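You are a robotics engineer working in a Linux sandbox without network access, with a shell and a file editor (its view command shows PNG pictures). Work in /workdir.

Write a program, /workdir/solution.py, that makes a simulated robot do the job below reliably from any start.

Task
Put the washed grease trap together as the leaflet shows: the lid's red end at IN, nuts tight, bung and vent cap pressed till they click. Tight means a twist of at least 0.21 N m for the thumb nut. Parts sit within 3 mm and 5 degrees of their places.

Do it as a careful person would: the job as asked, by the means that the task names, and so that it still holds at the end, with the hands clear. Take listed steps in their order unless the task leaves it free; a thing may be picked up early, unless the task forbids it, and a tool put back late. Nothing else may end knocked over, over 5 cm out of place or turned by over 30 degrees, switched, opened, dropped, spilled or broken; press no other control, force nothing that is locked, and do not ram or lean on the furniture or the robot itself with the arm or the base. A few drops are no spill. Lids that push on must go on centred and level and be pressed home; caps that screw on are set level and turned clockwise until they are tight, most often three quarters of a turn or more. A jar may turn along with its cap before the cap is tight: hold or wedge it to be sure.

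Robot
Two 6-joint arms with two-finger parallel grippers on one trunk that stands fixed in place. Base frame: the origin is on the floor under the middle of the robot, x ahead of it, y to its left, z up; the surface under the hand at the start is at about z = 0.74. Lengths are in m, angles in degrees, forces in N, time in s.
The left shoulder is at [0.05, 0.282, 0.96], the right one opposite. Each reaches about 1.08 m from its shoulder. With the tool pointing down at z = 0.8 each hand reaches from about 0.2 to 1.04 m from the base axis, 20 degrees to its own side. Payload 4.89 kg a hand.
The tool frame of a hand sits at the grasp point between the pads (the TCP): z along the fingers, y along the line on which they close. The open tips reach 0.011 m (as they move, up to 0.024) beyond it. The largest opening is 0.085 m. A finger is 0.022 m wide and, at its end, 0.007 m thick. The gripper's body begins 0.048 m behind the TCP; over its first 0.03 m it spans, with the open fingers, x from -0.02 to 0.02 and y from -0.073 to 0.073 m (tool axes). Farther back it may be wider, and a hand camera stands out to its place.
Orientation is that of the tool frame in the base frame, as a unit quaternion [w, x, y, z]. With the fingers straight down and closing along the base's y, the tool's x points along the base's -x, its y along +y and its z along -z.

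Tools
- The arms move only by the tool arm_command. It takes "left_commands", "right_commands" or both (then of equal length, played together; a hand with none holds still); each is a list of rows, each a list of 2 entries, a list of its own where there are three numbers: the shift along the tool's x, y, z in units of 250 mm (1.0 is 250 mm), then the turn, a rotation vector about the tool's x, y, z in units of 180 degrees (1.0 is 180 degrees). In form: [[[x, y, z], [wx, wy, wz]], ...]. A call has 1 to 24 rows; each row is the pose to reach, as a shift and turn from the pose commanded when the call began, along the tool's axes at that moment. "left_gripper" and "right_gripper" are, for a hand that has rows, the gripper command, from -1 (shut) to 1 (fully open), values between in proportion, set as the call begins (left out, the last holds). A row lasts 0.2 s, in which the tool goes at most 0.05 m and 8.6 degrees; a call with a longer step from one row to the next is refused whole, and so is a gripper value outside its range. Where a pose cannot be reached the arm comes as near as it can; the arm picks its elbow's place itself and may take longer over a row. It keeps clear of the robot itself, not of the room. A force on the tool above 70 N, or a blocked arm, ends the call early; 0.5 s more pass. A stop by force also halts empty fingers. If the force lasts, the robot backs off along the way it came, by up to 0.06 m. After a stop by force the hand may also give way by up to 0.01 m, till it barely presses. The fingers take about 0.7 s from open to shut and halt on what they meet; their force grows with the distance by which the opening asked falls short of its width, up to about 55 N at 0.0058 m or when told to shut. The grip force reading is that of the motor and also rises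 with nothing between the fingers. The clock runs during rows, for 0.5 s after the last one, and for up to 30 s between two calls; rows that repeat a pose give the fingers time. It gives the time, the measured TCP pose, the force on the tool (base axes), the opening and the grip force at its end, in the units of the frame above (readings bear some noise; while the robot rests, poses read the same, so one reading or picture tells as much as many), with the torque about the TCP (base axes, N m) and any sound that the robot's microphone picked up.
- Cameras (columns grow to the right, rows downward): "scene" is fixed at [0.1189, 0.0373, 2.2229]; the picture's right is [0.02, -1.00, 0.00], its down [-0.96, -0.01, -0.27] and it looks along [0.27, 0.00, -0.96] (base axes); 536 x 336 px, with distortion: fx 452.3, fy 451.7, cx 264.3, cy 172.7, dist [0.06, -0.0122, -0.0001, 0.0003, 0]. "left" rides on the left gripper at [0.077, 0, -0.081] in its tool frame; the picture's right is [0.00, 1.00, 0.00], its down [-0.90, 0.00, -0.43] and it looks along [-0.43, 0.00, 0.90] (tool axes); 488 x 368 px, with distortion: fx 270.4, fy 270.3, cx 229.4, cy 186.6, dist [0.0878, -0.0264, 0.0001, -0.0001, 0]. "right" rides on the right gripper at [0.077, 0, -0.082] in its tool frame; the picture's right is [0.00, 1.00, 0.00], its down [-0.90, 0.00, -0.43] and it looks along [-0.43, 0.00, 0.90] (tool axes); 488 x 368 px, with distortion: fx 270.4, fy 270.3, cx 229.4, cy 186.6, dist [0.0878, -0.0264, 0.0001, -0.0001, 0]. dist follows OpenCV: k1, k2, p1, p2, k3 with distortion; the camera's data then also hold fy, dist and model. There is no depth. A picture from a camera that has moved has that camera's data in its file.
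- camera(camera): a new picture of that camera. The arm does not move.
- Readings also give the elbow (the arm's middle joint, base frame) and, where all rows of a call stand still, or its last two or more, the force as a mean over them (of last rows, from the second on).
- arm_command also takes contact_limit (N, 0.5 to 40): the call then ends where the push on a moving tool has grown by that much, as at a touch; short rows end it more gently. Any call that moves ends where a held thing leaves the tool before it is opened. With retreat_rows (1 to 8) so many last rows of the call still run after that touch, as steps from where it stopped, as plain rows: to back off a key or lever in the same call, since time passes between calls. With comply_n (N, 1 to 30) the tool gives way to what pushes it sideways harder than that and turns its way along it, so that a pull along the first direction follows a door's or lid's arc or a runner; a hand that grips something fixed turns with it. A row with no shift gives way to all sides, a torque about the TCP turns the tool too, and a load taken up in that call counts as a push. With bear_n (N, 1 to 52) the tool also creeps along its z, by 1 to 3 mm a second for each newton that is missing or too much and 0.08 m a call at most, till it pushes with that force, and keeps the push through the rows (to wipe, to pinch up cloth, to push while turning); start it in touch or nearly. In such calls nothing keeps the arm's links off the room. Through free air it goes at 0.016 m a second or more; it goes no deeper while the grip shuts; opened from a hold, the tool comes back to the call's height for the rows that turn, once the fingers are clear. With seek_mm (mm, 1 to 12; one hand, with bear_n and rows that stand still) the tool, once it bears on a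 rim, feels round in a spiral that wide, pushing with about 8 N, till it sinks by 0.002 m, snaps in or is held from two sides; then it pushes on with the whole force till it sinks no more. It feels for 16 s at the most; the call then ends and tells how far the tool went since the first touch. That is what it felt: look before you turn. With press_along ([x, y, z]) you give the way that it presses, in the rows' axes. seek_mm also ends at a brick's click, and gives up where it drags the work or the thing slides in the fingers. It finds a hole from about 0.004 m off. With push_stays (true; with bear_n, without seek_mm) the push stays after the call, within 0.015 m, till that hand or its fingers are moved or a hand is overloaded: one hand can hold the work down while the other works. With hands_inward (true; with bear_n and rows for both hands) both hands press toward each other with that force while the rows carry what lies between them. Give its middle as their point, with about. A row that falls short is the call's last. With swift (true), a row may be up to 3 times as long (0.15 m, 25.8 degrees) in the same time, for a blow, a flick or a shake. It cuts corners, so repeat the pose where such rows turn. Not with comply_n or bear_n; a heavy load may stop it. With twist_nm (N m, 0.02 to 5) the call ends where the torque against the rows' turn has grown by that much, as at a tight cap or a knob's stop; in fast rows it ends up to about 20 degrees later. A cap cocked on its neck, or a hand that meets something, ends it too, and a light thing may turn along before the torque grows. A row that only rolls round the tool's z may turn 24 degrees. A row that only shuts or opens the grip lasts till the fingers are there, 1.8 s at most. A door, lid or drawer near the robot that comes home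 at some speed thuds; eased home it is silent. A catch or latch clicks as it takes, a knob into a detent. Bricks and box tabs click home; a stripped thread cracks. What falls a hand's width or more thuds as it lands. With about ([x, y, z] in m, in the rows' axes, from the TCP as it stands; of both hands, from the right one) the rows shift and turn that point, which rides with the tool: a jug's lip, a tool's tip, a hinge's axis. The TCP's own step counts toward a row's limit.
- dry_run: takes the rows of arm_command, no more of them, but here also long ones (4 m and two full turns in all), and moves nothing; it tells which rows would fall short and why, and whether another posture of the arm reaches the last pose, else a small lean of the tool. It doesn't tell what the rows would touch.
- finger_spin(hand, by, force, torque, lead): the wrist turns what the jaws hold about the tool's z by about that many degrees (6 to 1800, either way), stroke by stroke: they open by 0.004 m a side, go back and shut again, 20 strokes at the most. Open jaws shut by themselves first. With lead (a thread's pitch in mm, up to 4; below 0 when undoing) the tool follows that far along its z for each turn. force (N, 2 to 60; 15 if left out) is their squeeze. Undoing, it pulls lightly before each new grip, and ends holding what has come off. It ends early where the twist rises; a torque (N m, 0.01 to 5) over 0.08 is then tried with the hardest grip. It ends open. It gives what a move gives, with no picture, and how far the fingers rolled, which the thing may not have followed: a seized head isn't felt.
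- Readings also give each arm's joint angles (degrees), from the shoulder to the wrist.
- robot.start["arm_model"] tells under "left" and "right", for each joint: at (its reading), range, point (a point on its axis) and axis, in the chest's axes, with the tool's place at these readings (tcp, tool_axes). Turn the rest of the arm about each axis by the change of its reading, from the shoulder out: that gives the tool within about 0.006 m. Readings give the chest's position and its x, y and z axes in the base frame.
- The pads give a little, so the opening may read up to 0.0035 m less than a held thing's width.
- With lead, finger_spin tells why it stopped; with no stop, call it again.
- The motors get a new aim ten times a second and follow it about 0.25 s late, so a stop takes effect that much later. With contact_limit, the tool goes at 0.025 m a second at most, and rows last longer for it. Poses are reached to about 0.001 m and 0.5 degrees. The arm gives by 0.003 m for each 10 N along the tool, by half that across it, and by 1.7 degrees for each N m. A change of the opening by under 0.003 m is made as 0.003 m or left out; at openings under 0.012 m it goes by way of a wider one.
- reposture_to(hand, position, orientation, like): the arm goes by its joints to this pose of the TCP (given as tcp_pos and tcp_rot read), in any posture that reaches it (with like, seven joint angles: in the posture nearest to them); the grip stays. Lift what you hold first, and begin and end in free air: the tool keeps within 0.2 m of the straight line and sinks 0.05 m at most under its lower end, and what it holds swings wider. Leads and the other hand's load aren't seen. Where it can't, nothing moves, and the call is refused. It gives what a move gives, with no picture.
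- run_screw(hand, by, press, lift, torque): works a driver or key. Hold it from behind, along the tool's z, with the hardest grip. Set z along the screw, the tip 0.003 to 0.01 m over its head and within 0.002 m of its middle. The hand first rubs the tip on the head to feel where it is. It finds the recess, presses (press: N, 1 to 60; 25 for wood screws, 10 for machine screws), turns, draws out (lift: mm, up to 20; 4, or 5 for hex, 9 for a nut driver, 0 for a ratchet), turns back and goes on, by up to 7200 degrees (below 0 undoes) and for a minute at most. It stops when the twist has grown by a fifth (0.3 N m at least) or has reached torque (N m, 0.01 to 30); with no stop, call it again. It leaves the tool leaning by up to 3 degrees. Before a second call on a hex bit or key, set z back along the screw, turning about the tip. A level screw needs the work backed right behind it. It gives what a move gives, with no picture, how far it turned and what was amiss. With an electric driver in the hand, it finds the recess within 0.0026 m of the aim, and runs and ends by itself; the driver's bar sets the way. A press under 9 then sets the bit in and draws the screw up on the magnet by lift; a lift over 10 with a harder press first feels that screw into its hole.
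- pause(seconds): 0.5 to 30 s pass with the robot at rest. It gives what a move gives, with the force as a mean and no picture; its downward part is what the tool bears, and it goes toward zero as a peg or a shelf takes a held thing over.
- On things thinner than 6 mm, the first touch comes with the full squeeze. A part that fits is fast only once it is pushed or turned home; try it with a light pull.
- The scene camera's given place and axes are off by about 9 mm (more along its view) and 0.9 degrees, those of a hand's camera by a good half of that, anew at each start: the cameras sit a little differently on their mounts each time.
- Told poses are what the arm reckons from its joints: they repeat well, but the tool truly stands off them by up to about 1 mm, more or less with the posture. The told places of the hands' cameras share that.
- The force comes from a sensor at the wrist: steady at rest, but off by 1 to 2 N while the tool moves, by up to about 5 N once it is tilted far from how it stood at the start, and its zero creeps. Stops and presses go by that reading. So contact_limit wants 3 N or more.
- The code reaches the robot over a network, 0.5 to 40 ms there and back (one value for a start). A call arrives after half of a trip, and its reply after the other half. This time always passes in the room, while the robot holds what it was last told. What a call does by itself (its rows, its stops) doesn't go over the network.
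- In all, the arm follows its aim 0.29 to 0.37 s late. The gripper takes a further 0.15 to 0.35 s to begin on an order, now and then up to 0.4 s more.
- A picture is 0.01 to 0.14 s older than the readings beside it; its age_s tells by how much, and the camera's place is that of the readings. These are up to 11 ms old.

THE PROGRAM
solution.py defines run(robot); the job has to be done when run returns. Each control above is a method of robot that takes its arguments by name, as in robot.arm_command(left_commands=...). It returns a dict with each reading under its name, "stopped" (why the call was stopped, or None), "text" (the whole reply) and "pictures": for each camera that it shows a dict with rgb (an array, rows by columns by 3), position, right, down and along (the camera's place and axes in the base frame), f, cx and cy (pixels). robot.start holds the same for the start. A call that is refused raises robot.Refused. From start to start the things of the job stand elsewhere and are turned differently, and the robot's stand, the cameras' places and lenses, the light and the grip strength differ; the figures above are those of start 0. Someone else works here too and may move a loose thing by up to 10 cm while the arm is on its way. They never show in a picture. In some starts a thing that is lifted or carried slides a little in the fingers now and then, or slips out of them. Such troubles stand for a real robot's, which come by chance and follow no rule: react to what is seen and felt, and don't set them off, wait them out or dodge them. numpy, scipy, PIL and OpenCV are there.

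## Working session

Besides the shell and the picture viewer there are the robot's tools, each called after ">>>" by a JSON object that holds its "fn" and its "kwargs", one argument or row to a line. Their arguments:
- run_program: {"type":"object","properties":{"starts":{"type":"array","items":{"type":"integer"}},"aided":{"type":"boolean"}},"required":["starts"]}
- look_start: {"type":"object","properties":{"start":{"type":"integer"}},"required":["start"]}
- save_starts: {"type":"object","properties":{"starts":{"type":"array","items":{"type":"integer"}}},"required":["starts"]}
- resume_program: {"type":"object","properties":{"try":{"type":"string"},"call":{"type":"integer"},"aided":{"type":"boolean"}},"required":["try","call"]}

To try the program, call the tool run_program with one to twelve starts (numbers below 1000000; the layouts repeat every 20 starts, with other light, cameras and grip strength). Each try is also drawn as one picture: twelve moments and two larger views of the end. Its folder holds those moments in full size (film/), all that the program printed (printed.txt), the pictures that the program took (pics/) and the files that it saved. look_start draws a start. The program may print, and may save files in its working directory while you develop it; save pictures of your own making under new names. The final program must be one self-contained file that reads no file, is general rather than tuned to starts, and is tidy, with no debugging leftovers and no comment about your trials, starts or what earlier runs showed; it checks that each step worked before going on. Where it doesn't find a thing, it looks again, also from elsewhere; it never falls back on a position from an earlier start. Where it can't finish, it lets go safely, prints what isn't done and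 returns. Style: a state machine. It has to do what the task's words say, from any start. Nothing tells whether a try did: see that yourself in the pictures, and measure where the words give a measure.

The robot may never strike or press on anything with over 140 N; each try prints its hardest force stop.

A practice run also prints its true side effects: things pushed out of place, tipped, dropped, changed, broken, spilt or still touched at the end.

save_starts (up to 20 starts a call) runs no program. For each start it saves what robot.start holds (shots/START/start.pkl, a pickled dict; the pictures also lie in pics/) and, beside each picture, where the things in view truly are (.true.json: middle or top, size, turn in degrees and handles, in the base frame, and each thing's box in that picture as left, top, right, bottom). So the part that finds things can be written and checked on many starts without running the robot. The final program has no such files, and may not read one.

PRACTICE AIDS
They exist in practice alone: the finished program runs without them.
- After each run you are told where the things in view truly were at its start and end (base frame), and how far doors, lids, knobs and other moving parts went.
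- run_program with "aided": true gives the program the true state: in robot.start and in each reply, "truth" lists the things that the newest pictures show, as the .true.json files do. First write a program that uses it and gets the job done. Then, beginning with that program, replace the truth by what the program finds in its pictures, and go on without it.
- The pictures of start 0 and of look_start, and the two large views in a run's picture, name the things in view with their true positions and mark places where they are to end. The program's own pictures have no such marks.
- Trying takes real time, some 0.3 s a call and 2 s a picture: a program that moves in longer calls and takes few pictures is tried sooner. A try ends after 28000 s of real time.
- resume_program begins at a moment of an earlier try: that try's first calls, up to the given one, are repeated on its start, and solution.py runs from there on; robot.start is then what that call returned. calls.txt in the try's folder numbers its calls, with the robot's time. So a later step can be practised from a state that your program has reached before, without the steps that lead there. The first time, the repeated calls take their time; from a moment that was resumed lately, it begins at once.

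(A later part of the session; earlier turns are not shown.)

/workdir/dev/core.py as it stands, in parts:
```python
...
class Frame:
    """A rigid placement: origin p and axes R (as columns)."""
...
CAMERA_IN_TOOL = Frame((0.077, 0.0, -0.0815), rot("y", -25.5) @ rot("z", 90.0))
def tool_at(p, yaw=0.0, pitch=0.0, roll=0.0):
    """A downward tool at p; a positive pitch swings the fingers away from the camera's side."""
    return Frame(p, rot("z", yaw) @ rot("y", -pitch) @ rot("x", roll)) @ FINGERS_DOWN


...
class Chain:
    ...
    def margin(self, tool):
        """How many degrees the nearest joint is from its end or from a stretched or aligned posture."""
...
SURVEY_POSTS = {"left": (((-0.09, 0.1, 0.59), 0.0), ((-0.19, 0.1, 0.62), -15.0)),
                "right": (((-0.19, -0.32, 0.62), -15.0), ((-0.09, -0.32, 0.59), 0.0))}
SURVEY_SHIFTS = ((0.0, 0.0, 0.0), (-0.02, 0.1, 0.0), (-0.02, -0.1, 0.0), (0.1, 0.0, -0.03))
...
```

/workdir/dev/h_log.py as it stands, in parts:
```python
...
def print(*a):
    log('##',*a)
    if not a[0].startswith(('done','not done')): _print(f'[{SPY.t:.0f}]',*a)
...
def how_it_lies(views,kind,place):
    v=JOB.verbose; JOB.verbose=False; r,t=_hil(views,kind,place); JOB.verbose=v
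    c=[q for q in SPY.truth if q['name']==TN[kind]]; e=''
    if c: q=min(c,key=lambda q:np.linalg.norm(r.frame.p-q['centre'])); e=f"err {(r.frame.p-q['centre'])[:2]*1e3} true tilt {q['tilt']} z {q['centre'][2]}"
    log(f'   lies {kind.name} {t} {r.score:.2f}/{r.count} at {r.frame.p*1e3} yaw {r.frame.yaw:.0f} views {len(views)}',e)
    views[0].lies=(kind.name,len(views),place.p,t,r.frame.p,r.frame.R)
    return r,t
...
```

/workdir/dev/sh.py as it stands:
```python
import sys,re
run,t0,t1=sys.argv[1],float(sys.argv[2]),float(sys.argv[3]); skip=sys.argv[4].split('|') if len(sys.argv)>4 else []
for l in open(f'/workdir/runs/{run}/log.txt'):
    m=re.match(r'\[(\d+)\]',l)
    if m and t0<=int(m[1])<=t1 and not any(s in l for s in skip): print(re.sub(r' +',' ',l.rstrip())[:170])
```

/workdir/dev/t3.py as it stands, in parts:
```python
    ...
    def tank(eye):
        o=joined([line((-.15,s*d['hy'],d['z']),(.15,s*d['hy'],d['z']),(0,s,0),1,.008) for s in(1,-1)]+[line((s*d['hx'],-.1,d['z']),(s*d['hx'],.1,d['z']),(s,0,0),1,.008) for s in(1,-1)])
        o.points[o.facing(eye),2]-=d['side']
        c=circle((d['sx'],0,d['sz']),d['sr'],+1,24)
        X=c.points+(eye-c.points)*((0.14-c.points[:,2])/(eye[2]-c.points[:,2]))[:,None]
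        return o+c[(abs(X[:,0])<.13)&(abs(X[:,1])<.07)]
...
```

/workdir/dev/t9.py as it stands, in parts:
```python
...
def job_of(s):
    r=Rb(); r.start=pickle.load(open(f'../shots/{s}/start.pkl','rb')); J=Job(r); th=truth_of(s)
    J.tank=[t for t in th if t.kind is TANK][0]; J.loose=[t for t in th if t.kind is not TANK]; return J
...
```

>>> {"fn": "run_program", "kwargs": {
  "starts": [0,1,4,5,8,9,12,14,15,17],
  "aided": true
}}

```text
start 0: the program ran to its end; ended at 1222 s after 559 calls; force stops 0; side effects: none; picture: runs/031_start0/film.png
truly, at the start (base frame, m): grease trap tank middle [0.61, 0.131, 0.819], turned -80.0 degrees; baffle plate middle [0.695, -0.255, 0.811], turned -80.0 degrees; weir plate middle [0.688, -0.214, 0.811], turned -80.0 degrees; baffle plate middle [0.702, -0.294, 0.811], turned -80.0 degrees; scrap basket middle [0.656, -0.122, 0.787], turned -83.0 degrees; standpipe middle [0.515, -0.189, 0.772], turned 74.0 degrees; pipe hood middle [0.41, -0.14, 0.764], turned -2.0 degrees; grease trap lid middle [0.559, 0.474, 0.764], turned 165.0 degrees; thumb nut middle [0.446, 0.275, 0.748], turned -107.0 degrees; thumb nut middle [0.441, 0.214, 0.748], turned 73.0 degrees; thumb nut middle [0.371, 0.23, 0.748], turned 106.0 degrees; thumb nut middle [0.409, 0.096, 0.748], turned 72.0 degrees; inspection bung middle [0.424, -0.009, 0.75], turned 79.0 degrees; vent cap middle [0.407, -0.076, 0.752], turned -14.0 degrees; grease trap leaflet middle [0.934, 0.221, 0.873], turned -90.0 degrees; baffle holder middle [0.695, -0.253, 0.758], turned -80.0 degrees
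truly, at the end (base frame, m): grease trap tank middle [0.61, 0.131, 0.819], turned -80.0 degrees; baffle plate middle [0.695, -0.255, 0.811], turned -80.0 degrees; weir plate middle [0.688, -0.214, 0.811], turned -80.0 degrees; baffle plate middle [0.702, -0.294, 0.811], turned -80.0 degrees; scrap basket middle [0.656, -0.122, 0.787], turned -83.0 degrees; standpipe middle [0.515, -0.189, 0.772], turned 74.0 degrees; pipe hood middle [0.365, 0.116, 0.765], turned -114.0 degrees; grease trap lid middle [0.559, 0.474, 0.764], turned 165.0 degrees; thumb nut middle [0.446, 0.275, 0.748], turned -107.0 degrees; thumb nut middle [0.441, 0.214, 0.748], turned 73.0 degrees; thumb nut middle [0.418, 0.094, 0.748], turned -44.0 degrees; inspection bung middle [0.482, 0.345, 0.75], turned 25.0 degrees; vent cap middle [0.479, 0.058, 0.752], turned 85.0 degrees
5)
    ~~~~~~~~~~~~~^^^^^^^^^^^^^^^^^^^^
  File "solution.py", line 972, in rise
    self.move(self.tool.at_height(z), **options)
    ~~~~~~~~~^^^^^^^^^^^^^^^^^^^^^^^^^^^^^^^^^^^
  File "solution.py", line 921, in move
    self.follow(self.route(goals, step, turn), opening)
    ~~~~~~~~~~~^^^^^^^^^^^^^^^^^^^^^^^^^^^^^^^^^^^^^^^^
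  File "solution.py", line 915, in follow
    raise Setback(stop or f"the {self.name} arm fell short of its aim")
<run_path>.Setback: the left arm fell short of its aim

start 1: the program ran to its end; ended at 2564 s after 1169 calls; force stops 0; side effects: none; picture: runs/031_start1/film.png
truly, at the start (base frame, m): grease trap tank middle [0.57, 0.189, 0.819], turned -83.0 degrees; baffle plate middle [0.596, -0.213, 0.811], turned -96.0 degrees; weir plate middle [0.6, -0.172, 0.811], turned -96.0 degrees; baffle plate middle [0.592, -0.253, 0.811], turned -96.0 degrees; scrap basket middle [0.617, -0.062, 0.787], turned -103.0 degrees; standpipe middle [0.37, -0.221, 0.772], turned 21.0 degrees; pipe hood middle [0.46, -0.081, 0.764], turned -140.0 degrees; grease trap lid middle [0.485, 0.529, 0.764], turned -5.0 degrees; thumb nut middle [0.383, 0.366, 0.748], turned -16.0 degrees; thumb nut middle [0.395, 0.313, 0.748], turned 1.0 degrees; thumb nut middle [0.414, 0.202, 0.748], turned 89.0 degrees; thumb nut middle [0.322, 0.2, 0.748], turned -57.0 degrees; inspection bung middle [0.39, 0.062, 0.75], turned 80.0 degrees; vent cap middle [0.388, -0.109, 0.752], turned 30.0 degrees; baffle holder middle [0.596, -0.211, 0.758], turned -96.0 degrees; bearing ring middle [0.475, -0.33, 0.744], turned -90.0 degrees
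truly, at the end (base frame, m): grease trap tank middle [0.57, 0.188, 0.819], turned -83.0 degrees; baffle plate middle [0.596, -0.213, 0.811], turned -96.0 degrees; weir plate middle [0.6, -0.172, 0.811], turned -96.0 degrees; baffle plate middle [0.592, -0.253, 0.811], turned -96.0 degrees; scrap basket middle [0.617, -0.062, 0.787], turned -103.0 degrees; standpipe middle [0.547, 0.387, 0.76], turned -151.0 degrees; pipe hood middle [0.5, 0.436, 0.767], turned -157.0 degrees; grease trap lid middle [0.485, 0.529, 0.764], turned -5.0 degrees; thumb nut middle [0.383, 0.366, 0.748], turned -15.0 degrees; thumb nut middle [0.395, 0.313, 0.748], turned 1.0 degrees; thumb nut middle [0.414, 0.202, 0.748], turned 89.0 degrees; thumb nut middle [0.472, 0.129, 0.748], turned -48.0 degrees; inspection bung middle [0.392, 0.044, 0.75], turned 20.0 degrees; vent cap middle [0.37, -0.06, 0.752], turned -112.0 degrees; grease trap leaflet middle [0.867, 0.137, 0.873], turned -95.0 degrees
thumb nut:ok/1/1 vent cap:ok/3/1 bung:ok/1/1 hood:FAIL/0/4 standpipe:FAIL/0/4

start 4: the program ran to its end; ended at 2665 s after 1196 calls; force stops 0; side effects: none; picture: runs/031_start4/film.png
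truly, at the start (base frame, m): grease trap tank middle [0.506, 0.245, 0.819], turned -93.0 degrees; baffle plate middle [0.614, -0.163, 0.811], turned -123.0 degrees; weir plate middle [0.637, -0.128, 0.811], turned -123.0 degrees; baffle plate middle [0.593, -0.196, 0.811], turned -123.0 degrees; scrap basket middle [0.6, -0.001, 0.787], turned -77.0 degrees; standpipe middle [0.312, -0.066, 0.772], turned -138.0 degrees; pipe hood middle [0.428, -0.008, 0.764], turned 166.0 degrees; grease trap lid middle [0.439, 0.573, 0.764], turned 4.0 degrees; thumb nut middle [0.316, 0.381, 0.748], turned 101.0 degrees; thumb nut middle [0.324, 0.327, 0.748], turned -115.0 degrees; thumb nut middle [0.305, 0.266, 0.748], turned 88.0 degrees; thumb nut middle [0.338, 0.176, 0.748], turned 179.0 degrees; inspection bung middle [0.322, 0.102, 0.75], turned 152.0 degrees; vent cap middle [0.296, -0.005, 0.752], turned 28.0 degrees; baffle holder middle [0.615, -0.161, 0.758], turned -123.0 degrees; filter cup middle [0.535, -0.32, 0.755], turned -90.0 degrees
truly, at the end (base frame, m): grease trap tank middle [0.506, 0.245, 0.819], turned -93.0 degrees; baffle plate middle [0.614, -0.163, 0.811], turned -123.0 degrees; weir plate middle [0.637, -0.128, 0.811], turned -123.0 degrees; baffle plate middle [0.593, -0.196, 0.811], turned -123.0 degrees; scrap basket middle [0.6, -0.001, 0.787], turned -77.0 degrees; standpipe middle [0.379, -0.044, 0.772], turned -13.0 degrees; pipe hood middle [0.451, 0.083, 0.764], turned -90.0 degrees; grease trap lid middle [0.439, 0.573, 0.764], turned 4.0 degrees; thumb nut middle [0.316, 0.381, 0.748], turned 101.0 degrees; thumb nut middle [0.324, 0.327, 0.748], turned -115.0 degrees; thumb nut middle [0.431, -0.154, 0.748], turned -75.0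 degrees; thumb nut middle [0.338, 0.176, 0.748], turned 179.0 degrees; inspection bung middle [0.339, 0.243, 0.75], turned 179.0 degrees; vent cap middle [0.337, -0.188, 0.752], turned 99.0 degrees; knurled nut middle [0.345, -0.28, 0.749], turned 90.0 degrees; bearing ring middle [0.425, -0.28, 0.744], turned -90.0 degrees
thumb nut:ok/5/2 vent cap:ok/4/1 bung:ok/1/1 hood:FAIL/0/4 standpipe:ok/3/1

start 5: the program ran to its end; ended at 1942 s after 916 calls; force stops 0; side effects: none; picture: runs/031_start5/film.png
truly, at the start (base frame, m): grease trap tank middle [0.523, 0.133, 0.819], turned -90.0 degrees; baffle plate middle [0.566, -0.252, 0.811], turned -122.0 degrees; weir plate middle [0.588, -0.216, 0.811], turned -122.0 degrees; baffle plate middle [0.544, -0.286, 0.811], turned -122.0 degrees; scrap basket middle [0.446, -0.09, 0.787], turned -92.0 degrees; standpipe middle [0.395, -0.242, 0.772], turned -1.0 degrees; pipe hood middle [0.322, -0.283, 0.764], turned -85.0 degrees; grease trap lid middle [0.534, 0.467, 0.764], turned 3.0 degrees; thumb nut middle [0.305, 0.298, 0.748], turned 167.0 degrees; thumb nut middle [0.354, 0.233, 0.748], turned 120.0 degrees; thumb nut middle [0.37, 0.175, 0.748], turned -120.0 degrees; thumb nut middle [0.377, 0.087, 0.748], turned 120.0 degrees; inspection bung middle [0.341, 0.008, 0.75], turned 93.0 degrees; vent cap middle [0.296, -0.119, 0.752], turned -12.0 degrees; grease trap leaflet middle [0.78, 0.121, 0.873], turned -89.0 degrees; baffle holder middle [0.567, -0.25, 0.758], turned -122.0 degrees
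truly, at the end (base frame, m): grease trap tank middle [0.523, 0.133, 0.819], turned -90.0 degrees; baffle plate middle [0.566, -0.252, 0.811], turned -122.0 degrees; weir plate middle [0.588, -0.216, 0.811], turned -122.0 degrees; baffle plate middle [0.544, -0.286, 0.811], turned -122.0 degrees; scrap basket middle [0.446, -0.09, 0.787], turned -92.0 degrees; standpipe middle [0.413, 0.03, 0.772], turned -25.0 degrees; pipe hood middle [0.324, 0.324, 0.764], turned -9.0 degrees; grease trap lid middle [0.534, 0.467, 0.764], turned 3.0 degrees; thumb nut middle [0.41, 0.272, 0.748], turned 179.0 degrees; thumb nut middle [0.355, 0.233, 0.748], turned 120.0 degrees; thumb nut middle [0.37, 0.175, 0.748], turned -120.0 degrees; thumb nut middle [0.377, 0.087, 0.748], turned 120.0 degrees; inspection bung middle [0.307, 0.035, 0.75], turned 125.0 degrees
thumb nut:ok/1/1 vent cap:FAIL/3/4 bung:ok/1/1 hood:ok/1/1 standpipe:FAIL/0/4

start 8: the program ran to its end; ended at 2279 s after 1232 calls; force stops 0; side effects: none; picture: runs/031_start8/film.png
truly, at the start (base frame, m): grease trap tank middle [0.473, 0.267, 0.819], turned -93.0 degrees; baffle plate middle [0.549, -0.168, 0.811], turned -111.0 degrees; weir plate middle [0.564, -0.129, 0.811], turned -111.0 degrees; baffle plate middle [0.535, -0.206, 0.811], turned -111.0 degrees; scrap basket middle [0.491, 0.005, 0.787], turned 104.0 degrees; standpipe middle [0.338, -0.206, 0.772], turned 87.0 degrees; pipe hood middle [0.286, -0.107, 0.764], turned -4.0 degrees; grease trap lid middle [0.393, 0.603, 0.764], turned 1.0 degrees; thumb nut middle [0.271, 0.388, 0.748], turned 153.0 degrees; thumb nut middle [0.321, 0.218, 0.748], turned 27.0 degrees; thumb nut middle [0.254, 0.267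, 0.748], turned 180.0 degrees; thumb nut middle [0.319, 0.159, 0.748], turned -178.0 degrees; inspection bung middle [0.286, 0.1, 0.75], turned 82.0 degrees; vent cap middle [0.239, 0.163, 0.752], turned -166.0 degrees; baffle holder middle [0.55, -0.167, 0.758], turned -111.0 degrees; grease trap leaflet middle [0.733, 0.19, 0.873], turned -85.0 degrees
truly, at the end (base frame, m): grease trap tank middle [0.473, 0.267, 0.819], turned -93.0 degrees; baffle plate middle [0.549, -0.168, 0.811], turned -111.0 degrees; weir plate middle [0.564, -0.129, 0.811], turned -111.0 degrees; baffle plate middle [0.535, -0.206, 0.811], turned -111.0 degrees; scrap basket middle [0.491, 0.005, 0.787], turned 104.0 degrees; standpipe middle [0.393, 0.109, 0.772], turned -173.0 degrees; pipe hood middle [0.34, 0.063, 0.764], turned 148.0 degrees; grease trap lid middle [0.393, 0.603, 0.764], turned 1.0 degrees; thumb nut middle [0.272, 0.388, 0.748], turned 153.0 degrees; thumb nut middle [0.321, 0.218, 0.748], turned 27.0 degrees; thumb nut middle [0.365, 0.304, 0.748], turned 88.0 degrees; thumb nut middle [0.319, 0.159, 0.748], turned -178.0 degrees; inspection bung middle [0.462, 0.436, 0.75], turned -24.0 degrees; vent cap middle [0.468, 0.167, 0.807], turned 175.0 degrees
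thumb nut:ok/1/2 vent cap:FAIL/0/4 bung:FAIL/1/4 hood:ok/1/1 standpipe:FAIL/0/4

start 9: the program ran to its end; ended at 1769 s after 793 calls; force stops 0; side effects: none; picture: runs/031_start9/film.png
truly, at the start (base frame, m): grease trap tank middle [0.741, 0.149, 0.819], turned 179.0 degrees; baffle plate middle [0.829, -0.26, 0.811], turned -105.0 degrees; weir plate middle [0.84, -0.22, 0.811], turned -105.0 degrees; baffle plate middle [0.819, -0.299, 0.811], turned -105.0 degrees; scrap basket middle [0.794, -0.068, 0.787], turned 1.0 degrees; standpipe middle [0.478, -0.094, 0.772], turned 59.0 degrees; pipe hood middle [0.622, -0.111, 0.764], turned 166.0 degrees; grease trap lid middle [0.662, 0.449, 0.764], turned 73.0 degrees; thumb nut middle [0.467, 0.27, 0.748], turned -98.0 degrees; thumb nut middle [0.497, 0.216, 0.748], turned -28.0 degrees; thumb nut middle [0.521, 0.164, 0.748], turned 90.0 degrees; thumb nut middle [0.517, 0.096, 0.748], turned -67.0 degrees; inspection bung middle [0.51, 0.01, 0.75], turned 89.0 degrees; vent cap middle [0.705, -0.036, 0.752], turned 56.0 degrees; knurled nut middle [0.545, -0.38, 0.749], turned 90.0 degrees; bearing ring middle [0.625, -0.38, 0.744], turned -90.0 degrees
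truly, at the end (base frame, m): grease trap tank middle [0.742, 0.158, 0.819], turned 178.0 degrees; baffle plate middle [0.829, -0.26, 0.811], turned -105.0 degrees; weir plate middle [0.84, -0.22, 0.811], turned -105.0 degrees; baffle plate middle [0.819, -0.299, 0.811], turned -105.0 degrees; scrap basket middle [0.794, -0.068, 0.787], turned 1.0 degrees; standpipe middle [0.678, -0.113, 0.772], turned 45.0 degrees; pipe hood middle [0.567, -0.027, 0.764], turned -54.0 degrees; grease trap lid middle [0.662, 0.449, 0.764], turned 73.0 degrees; thumb nut middle [0.467, 0.27, 0.748], turned -98.0 degrees; thumb nut middle [0.497, 0.216, 0.748], turned -28.0 degrees; thumb nut middle [0.521, 0.164, 0.748], turned 90.0 degrees; thumb nut middle [0.625, 0.042, 0.751], turned -65.0 degrees; inspection bung middle [0.547, -0.241, 0.75], turned 102.0 degrees; vent cap middle [0.704, 0.057, 0.752], turned 146.0 degrees; baffle holder middle [0.83, -0.258, 0.758], turned -105.0 degrees; bearing ring middle [0.625, -0.38, 0.744], turned -90.0 degrees
thumb nut:FAIL/5/4 vent cap:FAIL/6/4 bung:ok/3/1 hood:ok/2/1 standpipe:ok/3/1

start 12: the program ran to its end; ended at 1630 s after 759 calls; force stops 0; side effects: none; picture: runs/031_start12/film.png
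truly, at the start (base frame, m): grease trap tank middle [0.672, 0.301, 0.819], turned -86.0 degrees; baffle plate middle [0.579, -0.086, 0.811], turned -96.0 degrees; weir plate middle [0.584, -0.044, 0.811], turned -96.0 degrees; baffle plate middle [0.575, -0.126, 0.811], turned -96.0 degrees; scrap basket middle [0.581, 0.063, 0.787], turned 91.0 degrees; standpipe middle [0.417, -0.125, 0.772], turned -140.0 degrees; pipe hood middle [0.441, 0.026, 0.764], turned 113.0 degrees; grease trap lid middle [0.623, 0.611, 0.764], turned -3.0 degrees; thumb nut middle [0.398, 0.445, 0.748], turned -108.0 degrees; thumb nut middle [0.486, 0.4, 0.748], turned 61.0 degrees; thumb nut middle [0.522, 0.211, 0.748], turned -179.0 degrees; thumb nut middle [0.496, 0.326, 0.748], turned -157.0 degrees; inspection bung middle [0.431, 0.296, 0.75], turned 102.0 degrees; vent cap middle [0.393, 0.111, 0.752], turned -56.0 degrees; baffle holder middle [0.58, -0.084, 0.758], turned -96.0 degrees; grease trap leaflet middle [0.9, 0.289, 0.873], turned -90.0 degrees
truly, at the end (base frame, m): grease trap tank middle [0.675, 0.3, 0.819], turned -87.0 degrees; baffle plate middle [0.579, -0.086, 0.811], turned -96.0 degrees; weir plate middle [0.584, -0.044, 0.811], turned -96.0 degrees; baffle plate middle [0.575, -0.126, 0.811], turned -96.0 degrees; scrap basket middle [0.581, 0.063, 0.787], turned 91.0 degrees; standpipe middle [0.53, 0.376, 0.76], turned -92.0 degrees; pipe hood middle [0.433, 0.156, 0.764], turned -111.0 degrees; grease trap lid middle [0.623, 0.611, 0.764], turned -3.0 degrees; thumb nut middle [0.398, 0.445, 0.748], turned -108.0 degrees; thumb nut middle [0.492, 0.434, 0.748], turned -135.0 degrees; thumb nut middle [0.522, 0.211, 0.748], turned -179.0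 degrees; thumb nut middle [0.496, 0.326, 0.748], turned -157.0 degrees; inspection bung middle [0.455, 0.382, 0.75], turned 101.0 degrees; vent cap middle [0.57, 0.303, 0.752], turned -73.0 degrees
thumb nut:ok/5/2 vent cap:FAIL/1/4 bung:ok/1/1 hood:ok/3/2 standpipe:FAIL/1/4

start 14: the program ran to its end; ended at 2530 s after 1186 calls; force stops 0; side effects: none; picture: runs/031_start14/film.png
truly, at the start (base frame, m): grease trap tank middle [0.496, 0.183, 0.819], turned -91.0 degrees; baffle plate middle [0.547, -0.231, 0.811], turned -67.0 degrees; weir plate middle [0.531, -0.192, 0.811], turned -67.0 degrees; baffle plate middle [0.563, -0.268, 0.811], turned -67.0 degrees; scrap basket middle [0.548, -0.072, 0.787], turned -107.0 degrees; standpipe middle [0.414, -0.063, 0.772], turned -61.0 degrees; pipe hood middle [0.355, -0.151, 0.764], turned -169.0 degrees; grease trap lid middle [0.501, 0.517, 0.764], turned 6.0 degrees; thumb nut middle [0.349, 0.356, 0.748], turned -78.0 degrees; thumb nut middle [0.354, 0.296, 0.748], turned 74.0 degrees; thumb nut middle [0.341, 0.207, 0.748], turned -163.0 degrees; thumb nut middle [0.28, 0.164, 0.748], turned 102.0 degrees; inspection bung middle [0.33, 0.079, 0.75], turned 99.0 degrees; vent cap middle [0.296, -0.062, 0.752], turned 133.0 degrees; baffle holder middle [0.546, -0.229, 0.758], turned -67.0 degrees; filter cup middle [0.535, -0.37, 0.755], turned -90.0 degrees
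truly, at the end (base frame, m): grease trap tank middle [0.496, 0.183, 0.819], turned -91.0 degrees; baffle plate middle [0.547, -0.231, 0.811], turned -67.0 degrees; weir plate middle [0.531, -0.192, 0.811], turned -67.0 degrees; baffle plate middle [0.563, -0.268, 0.811], turned -67.0 degrees; scrap basket middle [0.548, -0.072, 0.787], turned -107.0 degrees; standpipe middle [0.386, 0.075, 0.772], turned -40.0 degrees; pipe hood middle [0.375, 0.23, 0.765], turned -140.0 degrees; grease trap lid middle [0.501, 0.517, 0.764], turned 6.0 degrees; thumb nut middle [0.349, 0.356, 0.748], turned -78.0 degrees; thumb nut middle [0.354, 0.296, 0.748], turned 74.0 degrees; thumb nut middle [0.341, 0.207, 0.748], turned -163.0 degrees; thumb nut middle [0.377, 0.141, 0.748], turned -39.0 degrees; inspection bung middle [0.334, 0.022, 0.75], turned 79.0 degrees
thumb nut:ok/1/1 vent cap:FAIL/0/4 bung:ok/1/1 hood:FAIL/0/4 standpipe:FAIL/0/4

start 15: the program ran to its end; ended at 2289 s after 1045 calls; force stops 0; side effects: none; picture: runs/031_start15/film.png
truly, at the start (base frame, m): grease trap tank middle [0.632, 0.298, 0.819], turned 55.0 degrees; baffle plate middle [0.685, -0.148, 0.811], turned -82.0 degrees; weir plate middle [0.68, -0.107, 0.811], turned -82.0 degrees; baffle plate middle [0.691, -0.188, 0.811], turned -82.0 degrees; scrap basket middle [0.581, 0.011, 0.787], turned 110.0 degrees; standpipe middle [0.403, -0.065, 0.772], turned -134.0 degrees; pipe hood middle [0.526, -0.157, 0.764], turned -7.0 degrees; grease trap lid middle [0.573, 0.621, 0.764], turned -2.0 degrees; thumb nut middle [0.406, 0.418, 0.748], turned -119.0 degrees; thumb nut middle [0.406, 0.331, 0.748], turned -45.0 degrees; thumb nut middle [0.395,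 0.266, 0.748], turned 3.0 degrees; thumb nut middle [0.386, 0.207, 0.748], turned 57.0 degrees; inspection bung middle [0.405, 0.137, 0.75], turned 87.0 degrees; vent cap middle [0.379, 0.078, 0.752], turned -30.0 degrees; baffle holder middle [0.685, -0.146, 0.758], turned -82.0 degrees; bearing ring middle [0.525, -0.28, 0.744], turned -90.0 degrees
truly, at the end (base frame, m): grease trap tank middle [0.662, 0.279, 0.819], turned 54.0 degrees; baffle plate middle [0.685, -0.148, 0.811], turned -82.0 degrees; weir plate middle [0.68, -0.107, 0.811], turned -82.0 degrees; baffle plate middle [0.691, -0.188, 0.811], turned -82.0 degrees; scrap basket middle [0.581, 0.011, 0.787], turned 110.0 degrees; standpipe middle [0.456, 0.373, 0.759], turned -162.0 degrees; pipe hood middle [0.581, 0.356, 0.772], turned 5.0 degrees; grease trap lid middle [0.573, 0.621, 0.764], turned -2.0 degrees; thumb nut middle [0.406, 0.418, 0.748], turned -119.0 degrees; thumb nut middle [0.593, 0.394, 0.748], turned -35.0 degrees; thumb nut middle [0.394, 0.267, 0.748], turned 8.0 degrees; thumb nut middle [0.386, 0.207, 0.748], turned 57.0 degrees; inspection bung middle [0.42, 0.342, 0.75], turned 52.0 degrees; vent cap middle [0.449, 0.093, 0.752], turned -12.0 degrees
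thumb nut:ok/1/1 vent cap:ok/1/1 bung:ok/2/1 hood:FAIL/0/4 standpipe:FAIL/0/4

start 17: the program ran to its end; ended at 2443 s after 1151 calls; force stops 0; side effects: none; picture: runs/031_start17/film.png
truly, at the start (base frame, m): grease trap tank middle [0.659, 0.246, 0.819], turned -94.0 degrees; baffle plate middle [0.752, -0.15, 0.811], turned -69.0 degrees; weir plate middle [0.737, -0.11, 0.811], turned -69.0 degrees; baffle plate middle [0.766, -0.187, 0.811], turned -69.0 degrees; scrap basket middle [0.582, -0.017, 0.787], turned -91.0 degrees; standpipe middle [0.448, -0.043, 0.772], turned -119.0 degrees; pipe hood middle [0.483, -0.179, 0.764], turned 94.0 degrees; grease trap lid middle [0.64, 0.589, 0.764], turned -1.0 degrees; thumb nut middle [0.486, 0.38, 0.748], turned 53.0 degrees; thumb nut middle [0.501, 0.317, 0.748], turned 78.0 degrees; thumb nut middle [0.439, 0.26, 0.748], turned 61.0 degrees; thumb nut middle [0.509, 0.225, 0.748], turned 104.0 degrees; inspection bung middle [0.481, 0.149, 0.75], turned -63.0 degrees; vent cap middle [0.487, 0.056, 0.752], turned 146.0 degrees; knurled nut middle [0.495, -0.28, 0.749], turned 90.0 degrees; bearing ring middle [0.575, -0.28, 0.744], turned -90.0 degrees
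truly, at the end (base frame, m): grease trap tank middle [0.66, 0.246, 0.819], turned -93.0 degrees; baffle plate middle [0.752, -0.15, 0.811], turned -69.0 degrees; weir plate middle [0.737, -0.11, 0.811], turned -69.0 degrees; baffle plate middle [0.766, -0.187, 0.811], turned -69.0 degrees; scrap basket middle [0.582, -0.017, 0.787], turned -91.0 degrees; standpipe middle [0.53, -0.186, 0.772], turned 9.0 degrees; pipe hood middle [0.507, 0.283, 0.765], turned 116.0 degrees; grease trap lid middle [0.64, 0.589, 0.764], turned -1.0 degrees; thumb nut middle [0.556, 0.395, 0.748], turned 34.0 degrees; thumb nut middle [0.498, 0.32, 0.748], turned 73.0 degrees; thumb nut middle [0.439, 0.258, 0.748], turned 64.0 degrees; thumb nut middle [0.508, 0.224, 0.748], turned 104.0 degrees; inspection bung middle [0.553, 0.301, 0.75], turned 126.0 degrees; vent cap middle [0.468, 0.408, 0.752], turned 176.0 degrees; knurled nut middle [0.495, -0.28, 0.749], turned 90.0 degrees; bearing ring middle [0.575, -0.28, 0.744], turned -90.0 degrees
thumb nut:ok/3/1 vent cap:ok/3/3 bung:FAIL/2/4 hood:FAIL/1/4 standpipe:ok/3/1
```

```bash
cd /workdir
for s in 9 12 5 17 15; do echo "== $s"; grep -hE 'TOSS|lies|shift|dragged|##|MET|STOP|FORCED|thud' runs/031_start$s/log.txt | sed -E 's/ +/ /g; s/ yaw -?[0-9]+ views [0-9]//; s/ 740\.? ?\]/]/; s/true tilt/T/; s/\.0 / /g; s/thumb nut/nut/g; s/vent cap/cap/g; s/standpipe/pipe/g; s/\.[0-9]( |\])/\1/g' | awk '!(/lies/ && $5+0<0.3 && /pipe|hood|bung/)' | cut -c1-100 | head -44; done
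```

```text
== 9
[81] TOSS nut [105 121 63] [95 45. 0. ]
[82] ## nut: tossed
[158] lies nut 0 0.89/3 at [520 164] err [-0 0] T 0 z 0.748
[202] lies nut 40 0.79/3 at [624 41] err [-0 -0] T 40 z 0.751
[202] FORCED
[202] ## nut: neither hand can get at the nut
[281] lies nut 40 0.80/3 at [625. 41] err [-0. -0] T 40 z 0.751
[281] ## nut: neither hand can get at the nut
[362] lies nut 40 0.75/3 at [624 41] err [-0 -0] T 40 z 0.751
[362] ## nut: neither hand can get at the nut
[402] TOSS cap [ 59 132 47] [76 35. 0. ]
[403] ## cap: tossed
[474] lies cap 0 0.87/3 at [691 45] err [ 0 -0] T 0 z 0.752
[474] ## cap: neither hand can get at the cap
[560] lies cap 0 0.84/3 at [691 45] err [ 0 -0] T 0 z 0.752
[560] ## cap: neither hand can get at the cap
[651] lies cap 0 0.86/3 at [690 45] err [-0 -0] T 0 z 0.752
[651] ## cap: neither hand can get at the cap
[697] TOSS bung [ 62 132 61] [73 35. 0. ]
[698] ## bung: tossed
[772] lies bung 90 0.67/3 at [696 27] err [-2 1] T 54 z 0.761
[772] FORCED
[799] dragged left [-89 -10. -0] [ 1 -60. 0. ]
[846] lies bung 180 0.89/3 at [696 -7] 
[846] shift right [21 40. 0. ] [ 30. -50. 0.] [ 547. -239.] 90 0.047
[936] lies bung 90 0.87/3 at [ 545 -236] err [0 0] T 90 z 0.764
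[936] shift right [27 40. 0. ] [ 30. -50. 0.] [ 547. -239.] 0 0.047
[1022] lies bung 0 0.92/3 at [ 546 -239] err [-0 0] T 0 z 0.75
[1096] TOSS hood [203 62 52] [-157 -60. 0. ]
[1097] ## hood: tossed
[1174] lies hood 90 0.82/3 at [549 83] err [-0 -0] T 90 z 0.765
[1174] FORCED
[1199] dragged left [-0 0 -0] [-42 -42 0. ]
[1242] lies hood 90 0.88/3 at [518 80] err [-0 -0] T 90 z 0.765
[1248] shift right [14 40. 0. ] [-30. -50. 0.] [565. -26.] 0 0.05
[1334] lies hood 0 0.90/3 at [566 -25] err [0 0] T 0 z 0.764
[1397] TOSS pipe [ 64 131 86] [-109 -60. 0. ]
[1398] ## pipe: tossed
[1482] lies pipe 90 0.83/3 at [674. 18] err [-0. -0] T 90 z 0.76
[1482] FORCED
[1510] dragged left [-90 -10. 0] [ 0. -60. 0.]
[1559] lies pipe 90 0.90/3 at [664 -31] err [-0 1] T 90 z 0.759
[1559] shift right [65 -0. 0. ] [90. -0. 0.] [ 670. -203.] 90 0.039
[1647] lies pipe 90 0.91/3 at [ 670 -202] err [0 0] T 90 z 0.759
== 12
[88] TOSS nut [ 12 -139 66. ] [26. 35. 0.]
[89] ## nut: tossed
[103] ## nut: the right arm can't hold the pose
[170] lies nut 90 0.83/3 at [536. 295] err [ 1. -0] T 90 z 0.754
[170] FORCED
[198] dragged left [-0 20. 0. ] [-2 59 0. ]
[239] lies nut 180 0.88/3 at [532 312] err [0 0] T 180 z 0.748
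[247] shift left [-4 20. -0. ] [30. 20. 0.] [493. 433.] 180 0.027
[336] lies nut 180 0.88/3 at [493 433] 
[336] shift left [115. -60. 0.] [60. 30. -0.] [493. 433.] 90 0.027
[430] lies nut 90 0.75/3 at [502 427] err [ 0 -0] T 90 z 0.754
[438] shift right [64 30. -0. ] [60. 30. 0.] [493. 433.] 90 0.027
[531] lies nut 90 0.74/3 at [493 432] err [0 0] T 90 z 0.754
[531] shift left [-115 40. 0. ] [ 90. -50. 0.] [493. 433.] 0 0.027
[630] lies nut 0 0.89/3 at [493. 433] err [ 1. -0] T 0 z 0.748
[700] TOSS cap [ -7 -128 64] [-15 45. 0. ]
[701] ## cap: tossed
[714] ## cap: the right arm fell short of its aim
[778] lies cap 0 0.83/3 at [573. 297] err [ 1. -0] T 0 z 0.752
[778] FORCED
[778] ## cap: neither hand can get at the cap
[796] ## cap: the right arm fell short of its aim
[830] TOSS bung [ -95 -135. 64] [11 35. -0. ]
[832] ## bung: tossed
[897] lies bung 0 0.93/3 at [524 390] err [ 0 -0] T 0 z 0.75
[897] FORCED
[922] dragged left [-0 20. -0] [-59 -8 0. ]
[962] lies bung 0 0.90/3 at [465 381] err [0 0] T 0 z 0.75
[1031] TOSS hood [ 19. -139 77] [-14 35. -0. ]
[1032] ## hood: tossed
[1045] ## hood: the right arm fell short of its aim
[1108] lies hood 90 0.84/3 at [524. 271] err [ 0. -0] T 90 z 0.765
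[1134] dragged left [-0. 0 -0. ] [-58 -13 0. ]
[1176] lies hood 90 0.87/3 at [467 261.] err [ 0 -0. ] T 90 z 0.765
[1181] shift right [-12. 40. 0.] [120. -50. 0.] [433. 157.] 0 0.05
[1276] lies hood 0 0.85/3 at [434 156] err [ 1 -0] T 0 z 0.764
[1341] TOSS pipe [ -85 -128 65] [-7 35. -0. ]
[1342] ## pipe: tossed
[1354] ## pipe: the right arm fell short of its aim
[1575] lies pipe 0 0.43/2 at [633 75] err [ 103 -300] T 90 z 0.76
[1617] lies pipe 90 0.81/3 at [530 376] err [0 0] T 90 z 0.76
[1617] FORCED
[1617] ## pipe: neither hand can get at the pipe
[1630] ## pipe: the right arm fell short of its aim
== 5
[85] TOSS nut [-141 -128 44. ] [ 4 35. 0. ]
[86] ## nut: tossed
[164] lies nut 0 0.90/3 at [417. 276.] err [1. 1.] T 0 z 0.748
[164] FORCED
[194] dragged left [-90 40. 0] [-55 23 0. ]
[240] lies nut 0 0.89/3 at [410 272] err [0 0] T 0 z 0.748
[315] TOSS cap [-186 -73 51] [-83 35. 0. ]
[316] ## cap: tossed
[387] ## cap: the cap is not in sight
[461] lies cap 90 0.85/3 at [520 317] err [0 0] T 90 z 0.753
[461] FORCED
[461] ## cap: neither hand can get at the cap
[535] lies cap 90 0.89/3 at [520 317] err [0 0] T 90 z 0.753
[535] ## cap: neither hand can get at the cap
[566] TOSS bung [ 121 -143 70] [-10 45. -0. ]
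[567] ## bung: tossed
[635] lies bung 0 0.95/3 at [391 7] err [0 1] T 0 z 0.75
[635] shift left [-26 30. 0. ] [-30. 30. 0.] [307. 34.] 0 0.047
[728] lies bung 0 0.95/3 at [307 33] err [0 0] T 0 z 0.75
[790] TOSS hood [ 111 -141 76] [-12 35. -0. ]
[791] ## hood: tossed
[859] lies hood 90 0.35/3 at [ 426 -372] err [ 45 -402] T 90 z 0.765
[983] lies hood 90 0.41/3 at [ 552 -414] err [ 171 -444] T 90 z 0.765
[1039] lies hood 90 0.82/3 at [382 31.] err [1 1. ] T 90 z 0.765
[1039] shift left [-23 40. -0. ] [ 30. -50. 0.] [322. 325.] 0 0.05
[1127] lies hood 0 0.81/3 at [324. 324] err [-0. 0] T 0 z 0.764
[1200] TOSS pipe [ 103 -140 82] [ 5 35. -0. ]
[1201] ## pipe: tossed
[1464] lies pipe 0 0.52/3 at [414 31] err [1 1] T 0 z 0.772
[1464] ## pipe: the pipe is not in sight
[1666] lies pipe 0 0.66/3 at [ 429 -451] err [ 16 -481] T 0 z 0.772
[1679] ## pipe: the pipe is not where it was
[1940] ## pipe: the pipe is not in sight
== 17
[85] TOSS nut [-141 -128 44. ] [ 0 35. -0. ]
[86] ## nut: tossed
[155] lies nut 0 0.88/3 at [501 316] err [ 0 -0] T 0 z 0.748
[198] lies nut 40 0.80/3 at [562 395] err [ 0 -0] T 40 z 0.751
[198] FORCED
[226] dragged left [-0. 29 0] [-57 17 0. ]
[270] lies nut 40 0.73/3 at [562 395] err [ 0 -0] T 41 z 0.751
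[298] dragged left [-0 30 0] [-57 16 0. ]
[343] lies nut 0 0.88/3 at [556 394] err [ 0 -0] T 0 z 0.748
[385] lies nut 0 0.89/3 at [439 259] err [ 0 -0] T 0 z 0.748
[428] lies nut 0 0.89/3 at [509 223] err [ 0 -1] T 0 z 0.748
[496] TOSS cap [-186 -73 51] [-86 35. 0. ]
[498] ## cap: tossed
[555] lies cap 90 0.18/2 at [655 96] err [ 5 -332] T 180 z 0.752
[604] ## cap: the cap is not in sight
[680] lies cap 180 0.82/3 at [650 427] err [ 0 -1] T 180 z 0.752
[680] FORCED
[680] ## cap: neither hand can get at the cap
[758] lies cap 180 0.81/3 at [650 428.] err [ 0 -1. ] T 180 z 0.752
[758] shift left [-62 30. -0. ] [-90. -60. -0.] [469. 409.] 90 0.0255
[846] lies cap 90 0.91/3 at [463 409] err [ 0 -0] T 90 z 0.753
[846] shift left [-88 40. 0. ] [120. -50. 0.] [469. 409.] 0 0.0255
[944] lies cap 0 0.92/3 at [468 408] err [ 0 -0] T 0 z 0.752
[1013] TOSS bung [ 2 -141 71] [-28 35. -0. ]
[1014] ## bung: tossed
[1082] lies bung 0 0.71/3 at [525 299] err [0 0] T 31 z 0.757
[1096] ## bung: the bung is not where it was
[1165] lies bung 90 0.71/3 at [523 300] err [-1 1] T 31 z 0.757
[1165] ## bung: neither hand can get at the bung
[1234] lies bung 0 0.72/3 at [526 298] err [ 1 -0] T 31 z 0.757
[1248] ## bung: the bung is not where it was
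[1283] TOSS hood [ -43 -145 52] [ 3. 45. 0.]
[1284] ## hood: tossed
[1349] lies hood 90 0.52/3 at [ 581 -277] err [ 74 -560] T 90 z 0.765
[1468] lies hood 90 0.45/3 at [ 481 -459] err [ -25 -742] T 90 z 0.765
[1556] ## hood: the hood is not in sight
[1787] lies hood 0 0.38/3 at [634 -7] err [ 127 -290] T 90 z 0.765
[1799] ## hood: the hood is not in sight
[1984] lies hood 90 0.40/3 at [ 481 -460] err [ -25 -743] T 90 z 0.765
[2031] lies hood 90 0.37/3 at [630 -19.] err [ 123 -302. ] T 90 z 0.765
[2068] lies hood 90 0.79/3 at [508. 282] err [ 1. -0] T 90 z 0.765
[2068] FORCED
[2068] ## hood: neither hand can get at the hood
[2098] TOSS pipe [ 113 -131. 77] [-8 35. 0. ]
== 15
[101] TOSS nut [ 43 124 67] [-39 35. 0. ]
[102] ## nut: tossed
[172] lies nut 0 0.87/3 at [568 394] err [ 0 -0] T 0 z 0.748
[172] FORCED
[201] dragged left [-30 39 -0] [-54 24 0. ]
[245] lies nut 0 0.79/3 at [568 395] err [0 0] T 0 z 0.748
[330] TOSS cap [-194 26 51] [-140 -50. -0. ]
[331] ## cap: tossed
[408] lies cap 90 0.88/3 at [462 113] err [ 1 -0] T 87 z 0.753
[408] FORCED
[433] dragged left [-14 0 0] [-12 -58 0. ]
[477] lies cap 0 0.92/3 at [449 92] err [ 0 -0] T 0 z 0.752
[549] TOSS bung [ 14 149 64] [138 -50. 0. ]
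[550] ## bung: tossed
[621] lies bung 180 0.83/3 at [511 325] err [ 1 -0] T 180 z 0.75
[621] shift left [134 -50. 0. ] [60. 40. -0.] [493. 445.] 90 0.047
[716] lies bung 90 0.88/3 at [490 446] err [1 0] T 90 z 0.764
[716] shift left [-118 30. 0. ] [ 90. -60. 0.] [424. 343.] 0 0.047
[814] lies bung 0 0.94/3 at [423 343] err [-0 0] T 0 z 0.75
[879] TOSS hood [ 28 147. 67] [-22. 35. 0.]
[880] ## hood: tossed
[989] lies hood 180 0.49/3 at [ 527 -357] err [ -15 -749] T 23 z 0.771
[1070] lies hood 90 0.59/3 at [ 530 -356] err [ -12 -748] T 23 z 0.771
[1167] ## hood: the hood is not in sight
[1278] lies hood 90 0.41/3 at [ 532 -284] err [ -10 -676] T 23 z 0.771
[1359] lies hood 90 0.41/3 at [ 534 -349] err [ -8 -741] T 23 z 0.771
[1447] lies hood 90 0.38/3 at [550 390] err [ 7 -1] T 23 z 0.771
[1447] ## hood: the hood is not in sight
[1552] lies hood 90 0.48/3 at [ 535 -280] err [ -7 -672] T 23 z 0.771
[1633] lies hood 90 0.34/3 at [ 649 -330] err [ 106 -722] T 23 z 0.771
[1691] ## hood: the hood is not in sight
[1727] TOSS pipe [ 34 142. 67] [130 -60. 0. ]
[1728] ## pipe: tossed
[1879] lies pipe 90 0.45/3 at [ 541. -357] err [ 85. -730] T 90 z 0.759
[2007] lies pipe 90 0.59/3 at [456 372] err [ 0 -0] T 90 z 0.759
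[2007] ## pipe: the pipe is not in sight
[2157] lies pipe 90 0.51/3 at [ 542 -352] err [ 86 -725] T 90 z 0.759
[2274] lies pipe 90 0.30/2 at [857 253.] err [ 401 -120. ] T 90 z 0.759
[2274] ## pipe: the pipe is not in sight
[2289] ## pipe: the right arm fell short of its aim
```

```bash
cd /workdir; python3 dev/sh.py 031_start12 88 112 stock;  python3 dev/sh.py 031_start12 700 730 stock; tail -12 runs/031_start0/log.txt | cut -c1-170; grep -hc 'fell short\|hold the pose' runs/031_start*/log.txt | tr '\n' ' '; grep -h 'MET' runs/031_start*/log.txt; head -5 runs/031_start12/calls.txt; awk '$0 ~ /t=? ?(70[0-9]|71[0-5])/' runs/031_start12/calls.txt | head -3 | cut -c1-200
```

```text
[88] TOSS thumb nut [ 12.8 -139.1 66. ] [26. 35. 0.]
[89] ## thumb nut: tossed
[89] recover
[91] survey
[103] ## thumb nut: the right arm can't hold the pose
[103] recover
[103] survey
[700] TOSS vent cap [ -7.4 -128.3 64.1] [-15.5 45. 0. ]
[701] ## vent cap: tossed
[701] recover
[703] survey
[714] ## vent cap: the right arm fell short of its aim
[714] recover
[714] survey
[1193]    fit hood 0.87/64 d=[ 0.7 -0.2  0. ] 0.0 err [ 0.9 -0.1  0. ]
[1193] grip 
[1199]    fit hood 0.83/64 d=[ 0.2 -0.2  0. ] 0.0 err [ 0.6 -0.1  0. ]
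[1213] TOSS hood [ -35.4 -147.3   58.5] [-150.  -60.   -0.]
[1214] ## hood: tossed
[1214] recover 
[1217] ## hood: the left arm fell short of its aim
[1217] recover 
[1218] ## hood: the left arm fell short of its aim
[1218] recover 
[1220] ## hood: the left arm fell short of its aim
[1220] recover 
3 0 6 0 1 0 0 0 0 0 1 3.2 s arm_command
2 5.6 s arm_command
3 5.6 s camera
4 7.3 s arm_command
5 7.3 s camera
```

```bash
cd /workdir; awk '$2>=698 && $2<=722' runs/031_start12/calls.txt | cut -c1-150; grep -n 'fell short\|hold the pose' runs/031_start12/log.txt runs/031_start15/log.txt | cut -c1-120; cat > /tmp/t.py <<'E'
from t9 import *
for s in (12,15,17,8,4):
  J=job_of(s); m=J.tank.frame.p
  for a in J.arms:
    for k,sh in enumerate(SURVEY_SHIFTS):
        for post,pitch in SURVEY_POSTS[a.name]:
            c=m+post+sh; c[0]=np.clip(c[0],.27,.6); t=tool_at(c,0,pitch)@Frame(-CAMERA_IN_TOOL.p)
            if a.chain.margin(t)<10: print(s,a.name,k,t.p,pitch,a.chain.margin(t))
E
dev/py /tmp/t.py
```

```text
301 698.3 s arm_command
302 699.8 s arm_command
303 700.9 s arm_command
304 702.9 s arm_command
305 705.4 s arm_command
306 705.4 s camera
307 706.9 s arm_command
308 706.9 s camera
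309 709.4 s arm_command
310 712.6 s arm_command
311 713.7 s arm_command
312 715.2 s arm_command
313 715.2 s camera
314 716.9 s arm_command
315 716.9 s camera
316 720.1 s arm_command
runs/031_start12/log.txt:15:[103] ## thumb nut: the right arm can't hold the pose
runs/031_start12/log.txt:69:[714] ## vent cap: the right arm fell short of its aim
runs/031_start12/log.txt:82:[796] ## vent cap: the right arm fell short of its aim
runs/031_start12/log.txt:125:[1045] ## hood: the right arm fell short of its aim
runs/031_start12/log.txt:164:[1354] ## standpipe: the right arm fell short of its aim
runs/031_start12/log.txt:186:[1630] ## standpipe: the right arm fell short of its aim
runs/031_start15/log.txt:208:[2289] ## standpipe: the right arm fell short of its aim
12 right 0 [ 0.66 -0.02  1.25] 0.0 5.998955346013513
12 right 1 [0.52 0.08 1.26] -15.0 -1.0
12 right 1 [0.64 0.08 1.25] 0.0 -1.0
12 right 3 [ 0.64 -0.02  1.23] -15.0 -1.0
15 right 1 [0.48 0.08 1.26] -15.0 9.035241019865225
15 right 1 [0.6  0.08 1.25] 0.0 -9.009167524625475
15 right 3 [ 0.6  -0.02  1.23] -15.0 6.648731548146639
17 right 1 [0.63 0.03 1.25] 0.0 6.1622945544167145
17 right 3 [ 0.62 -0.07  1.23] -15.0 8.56924137673532
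```

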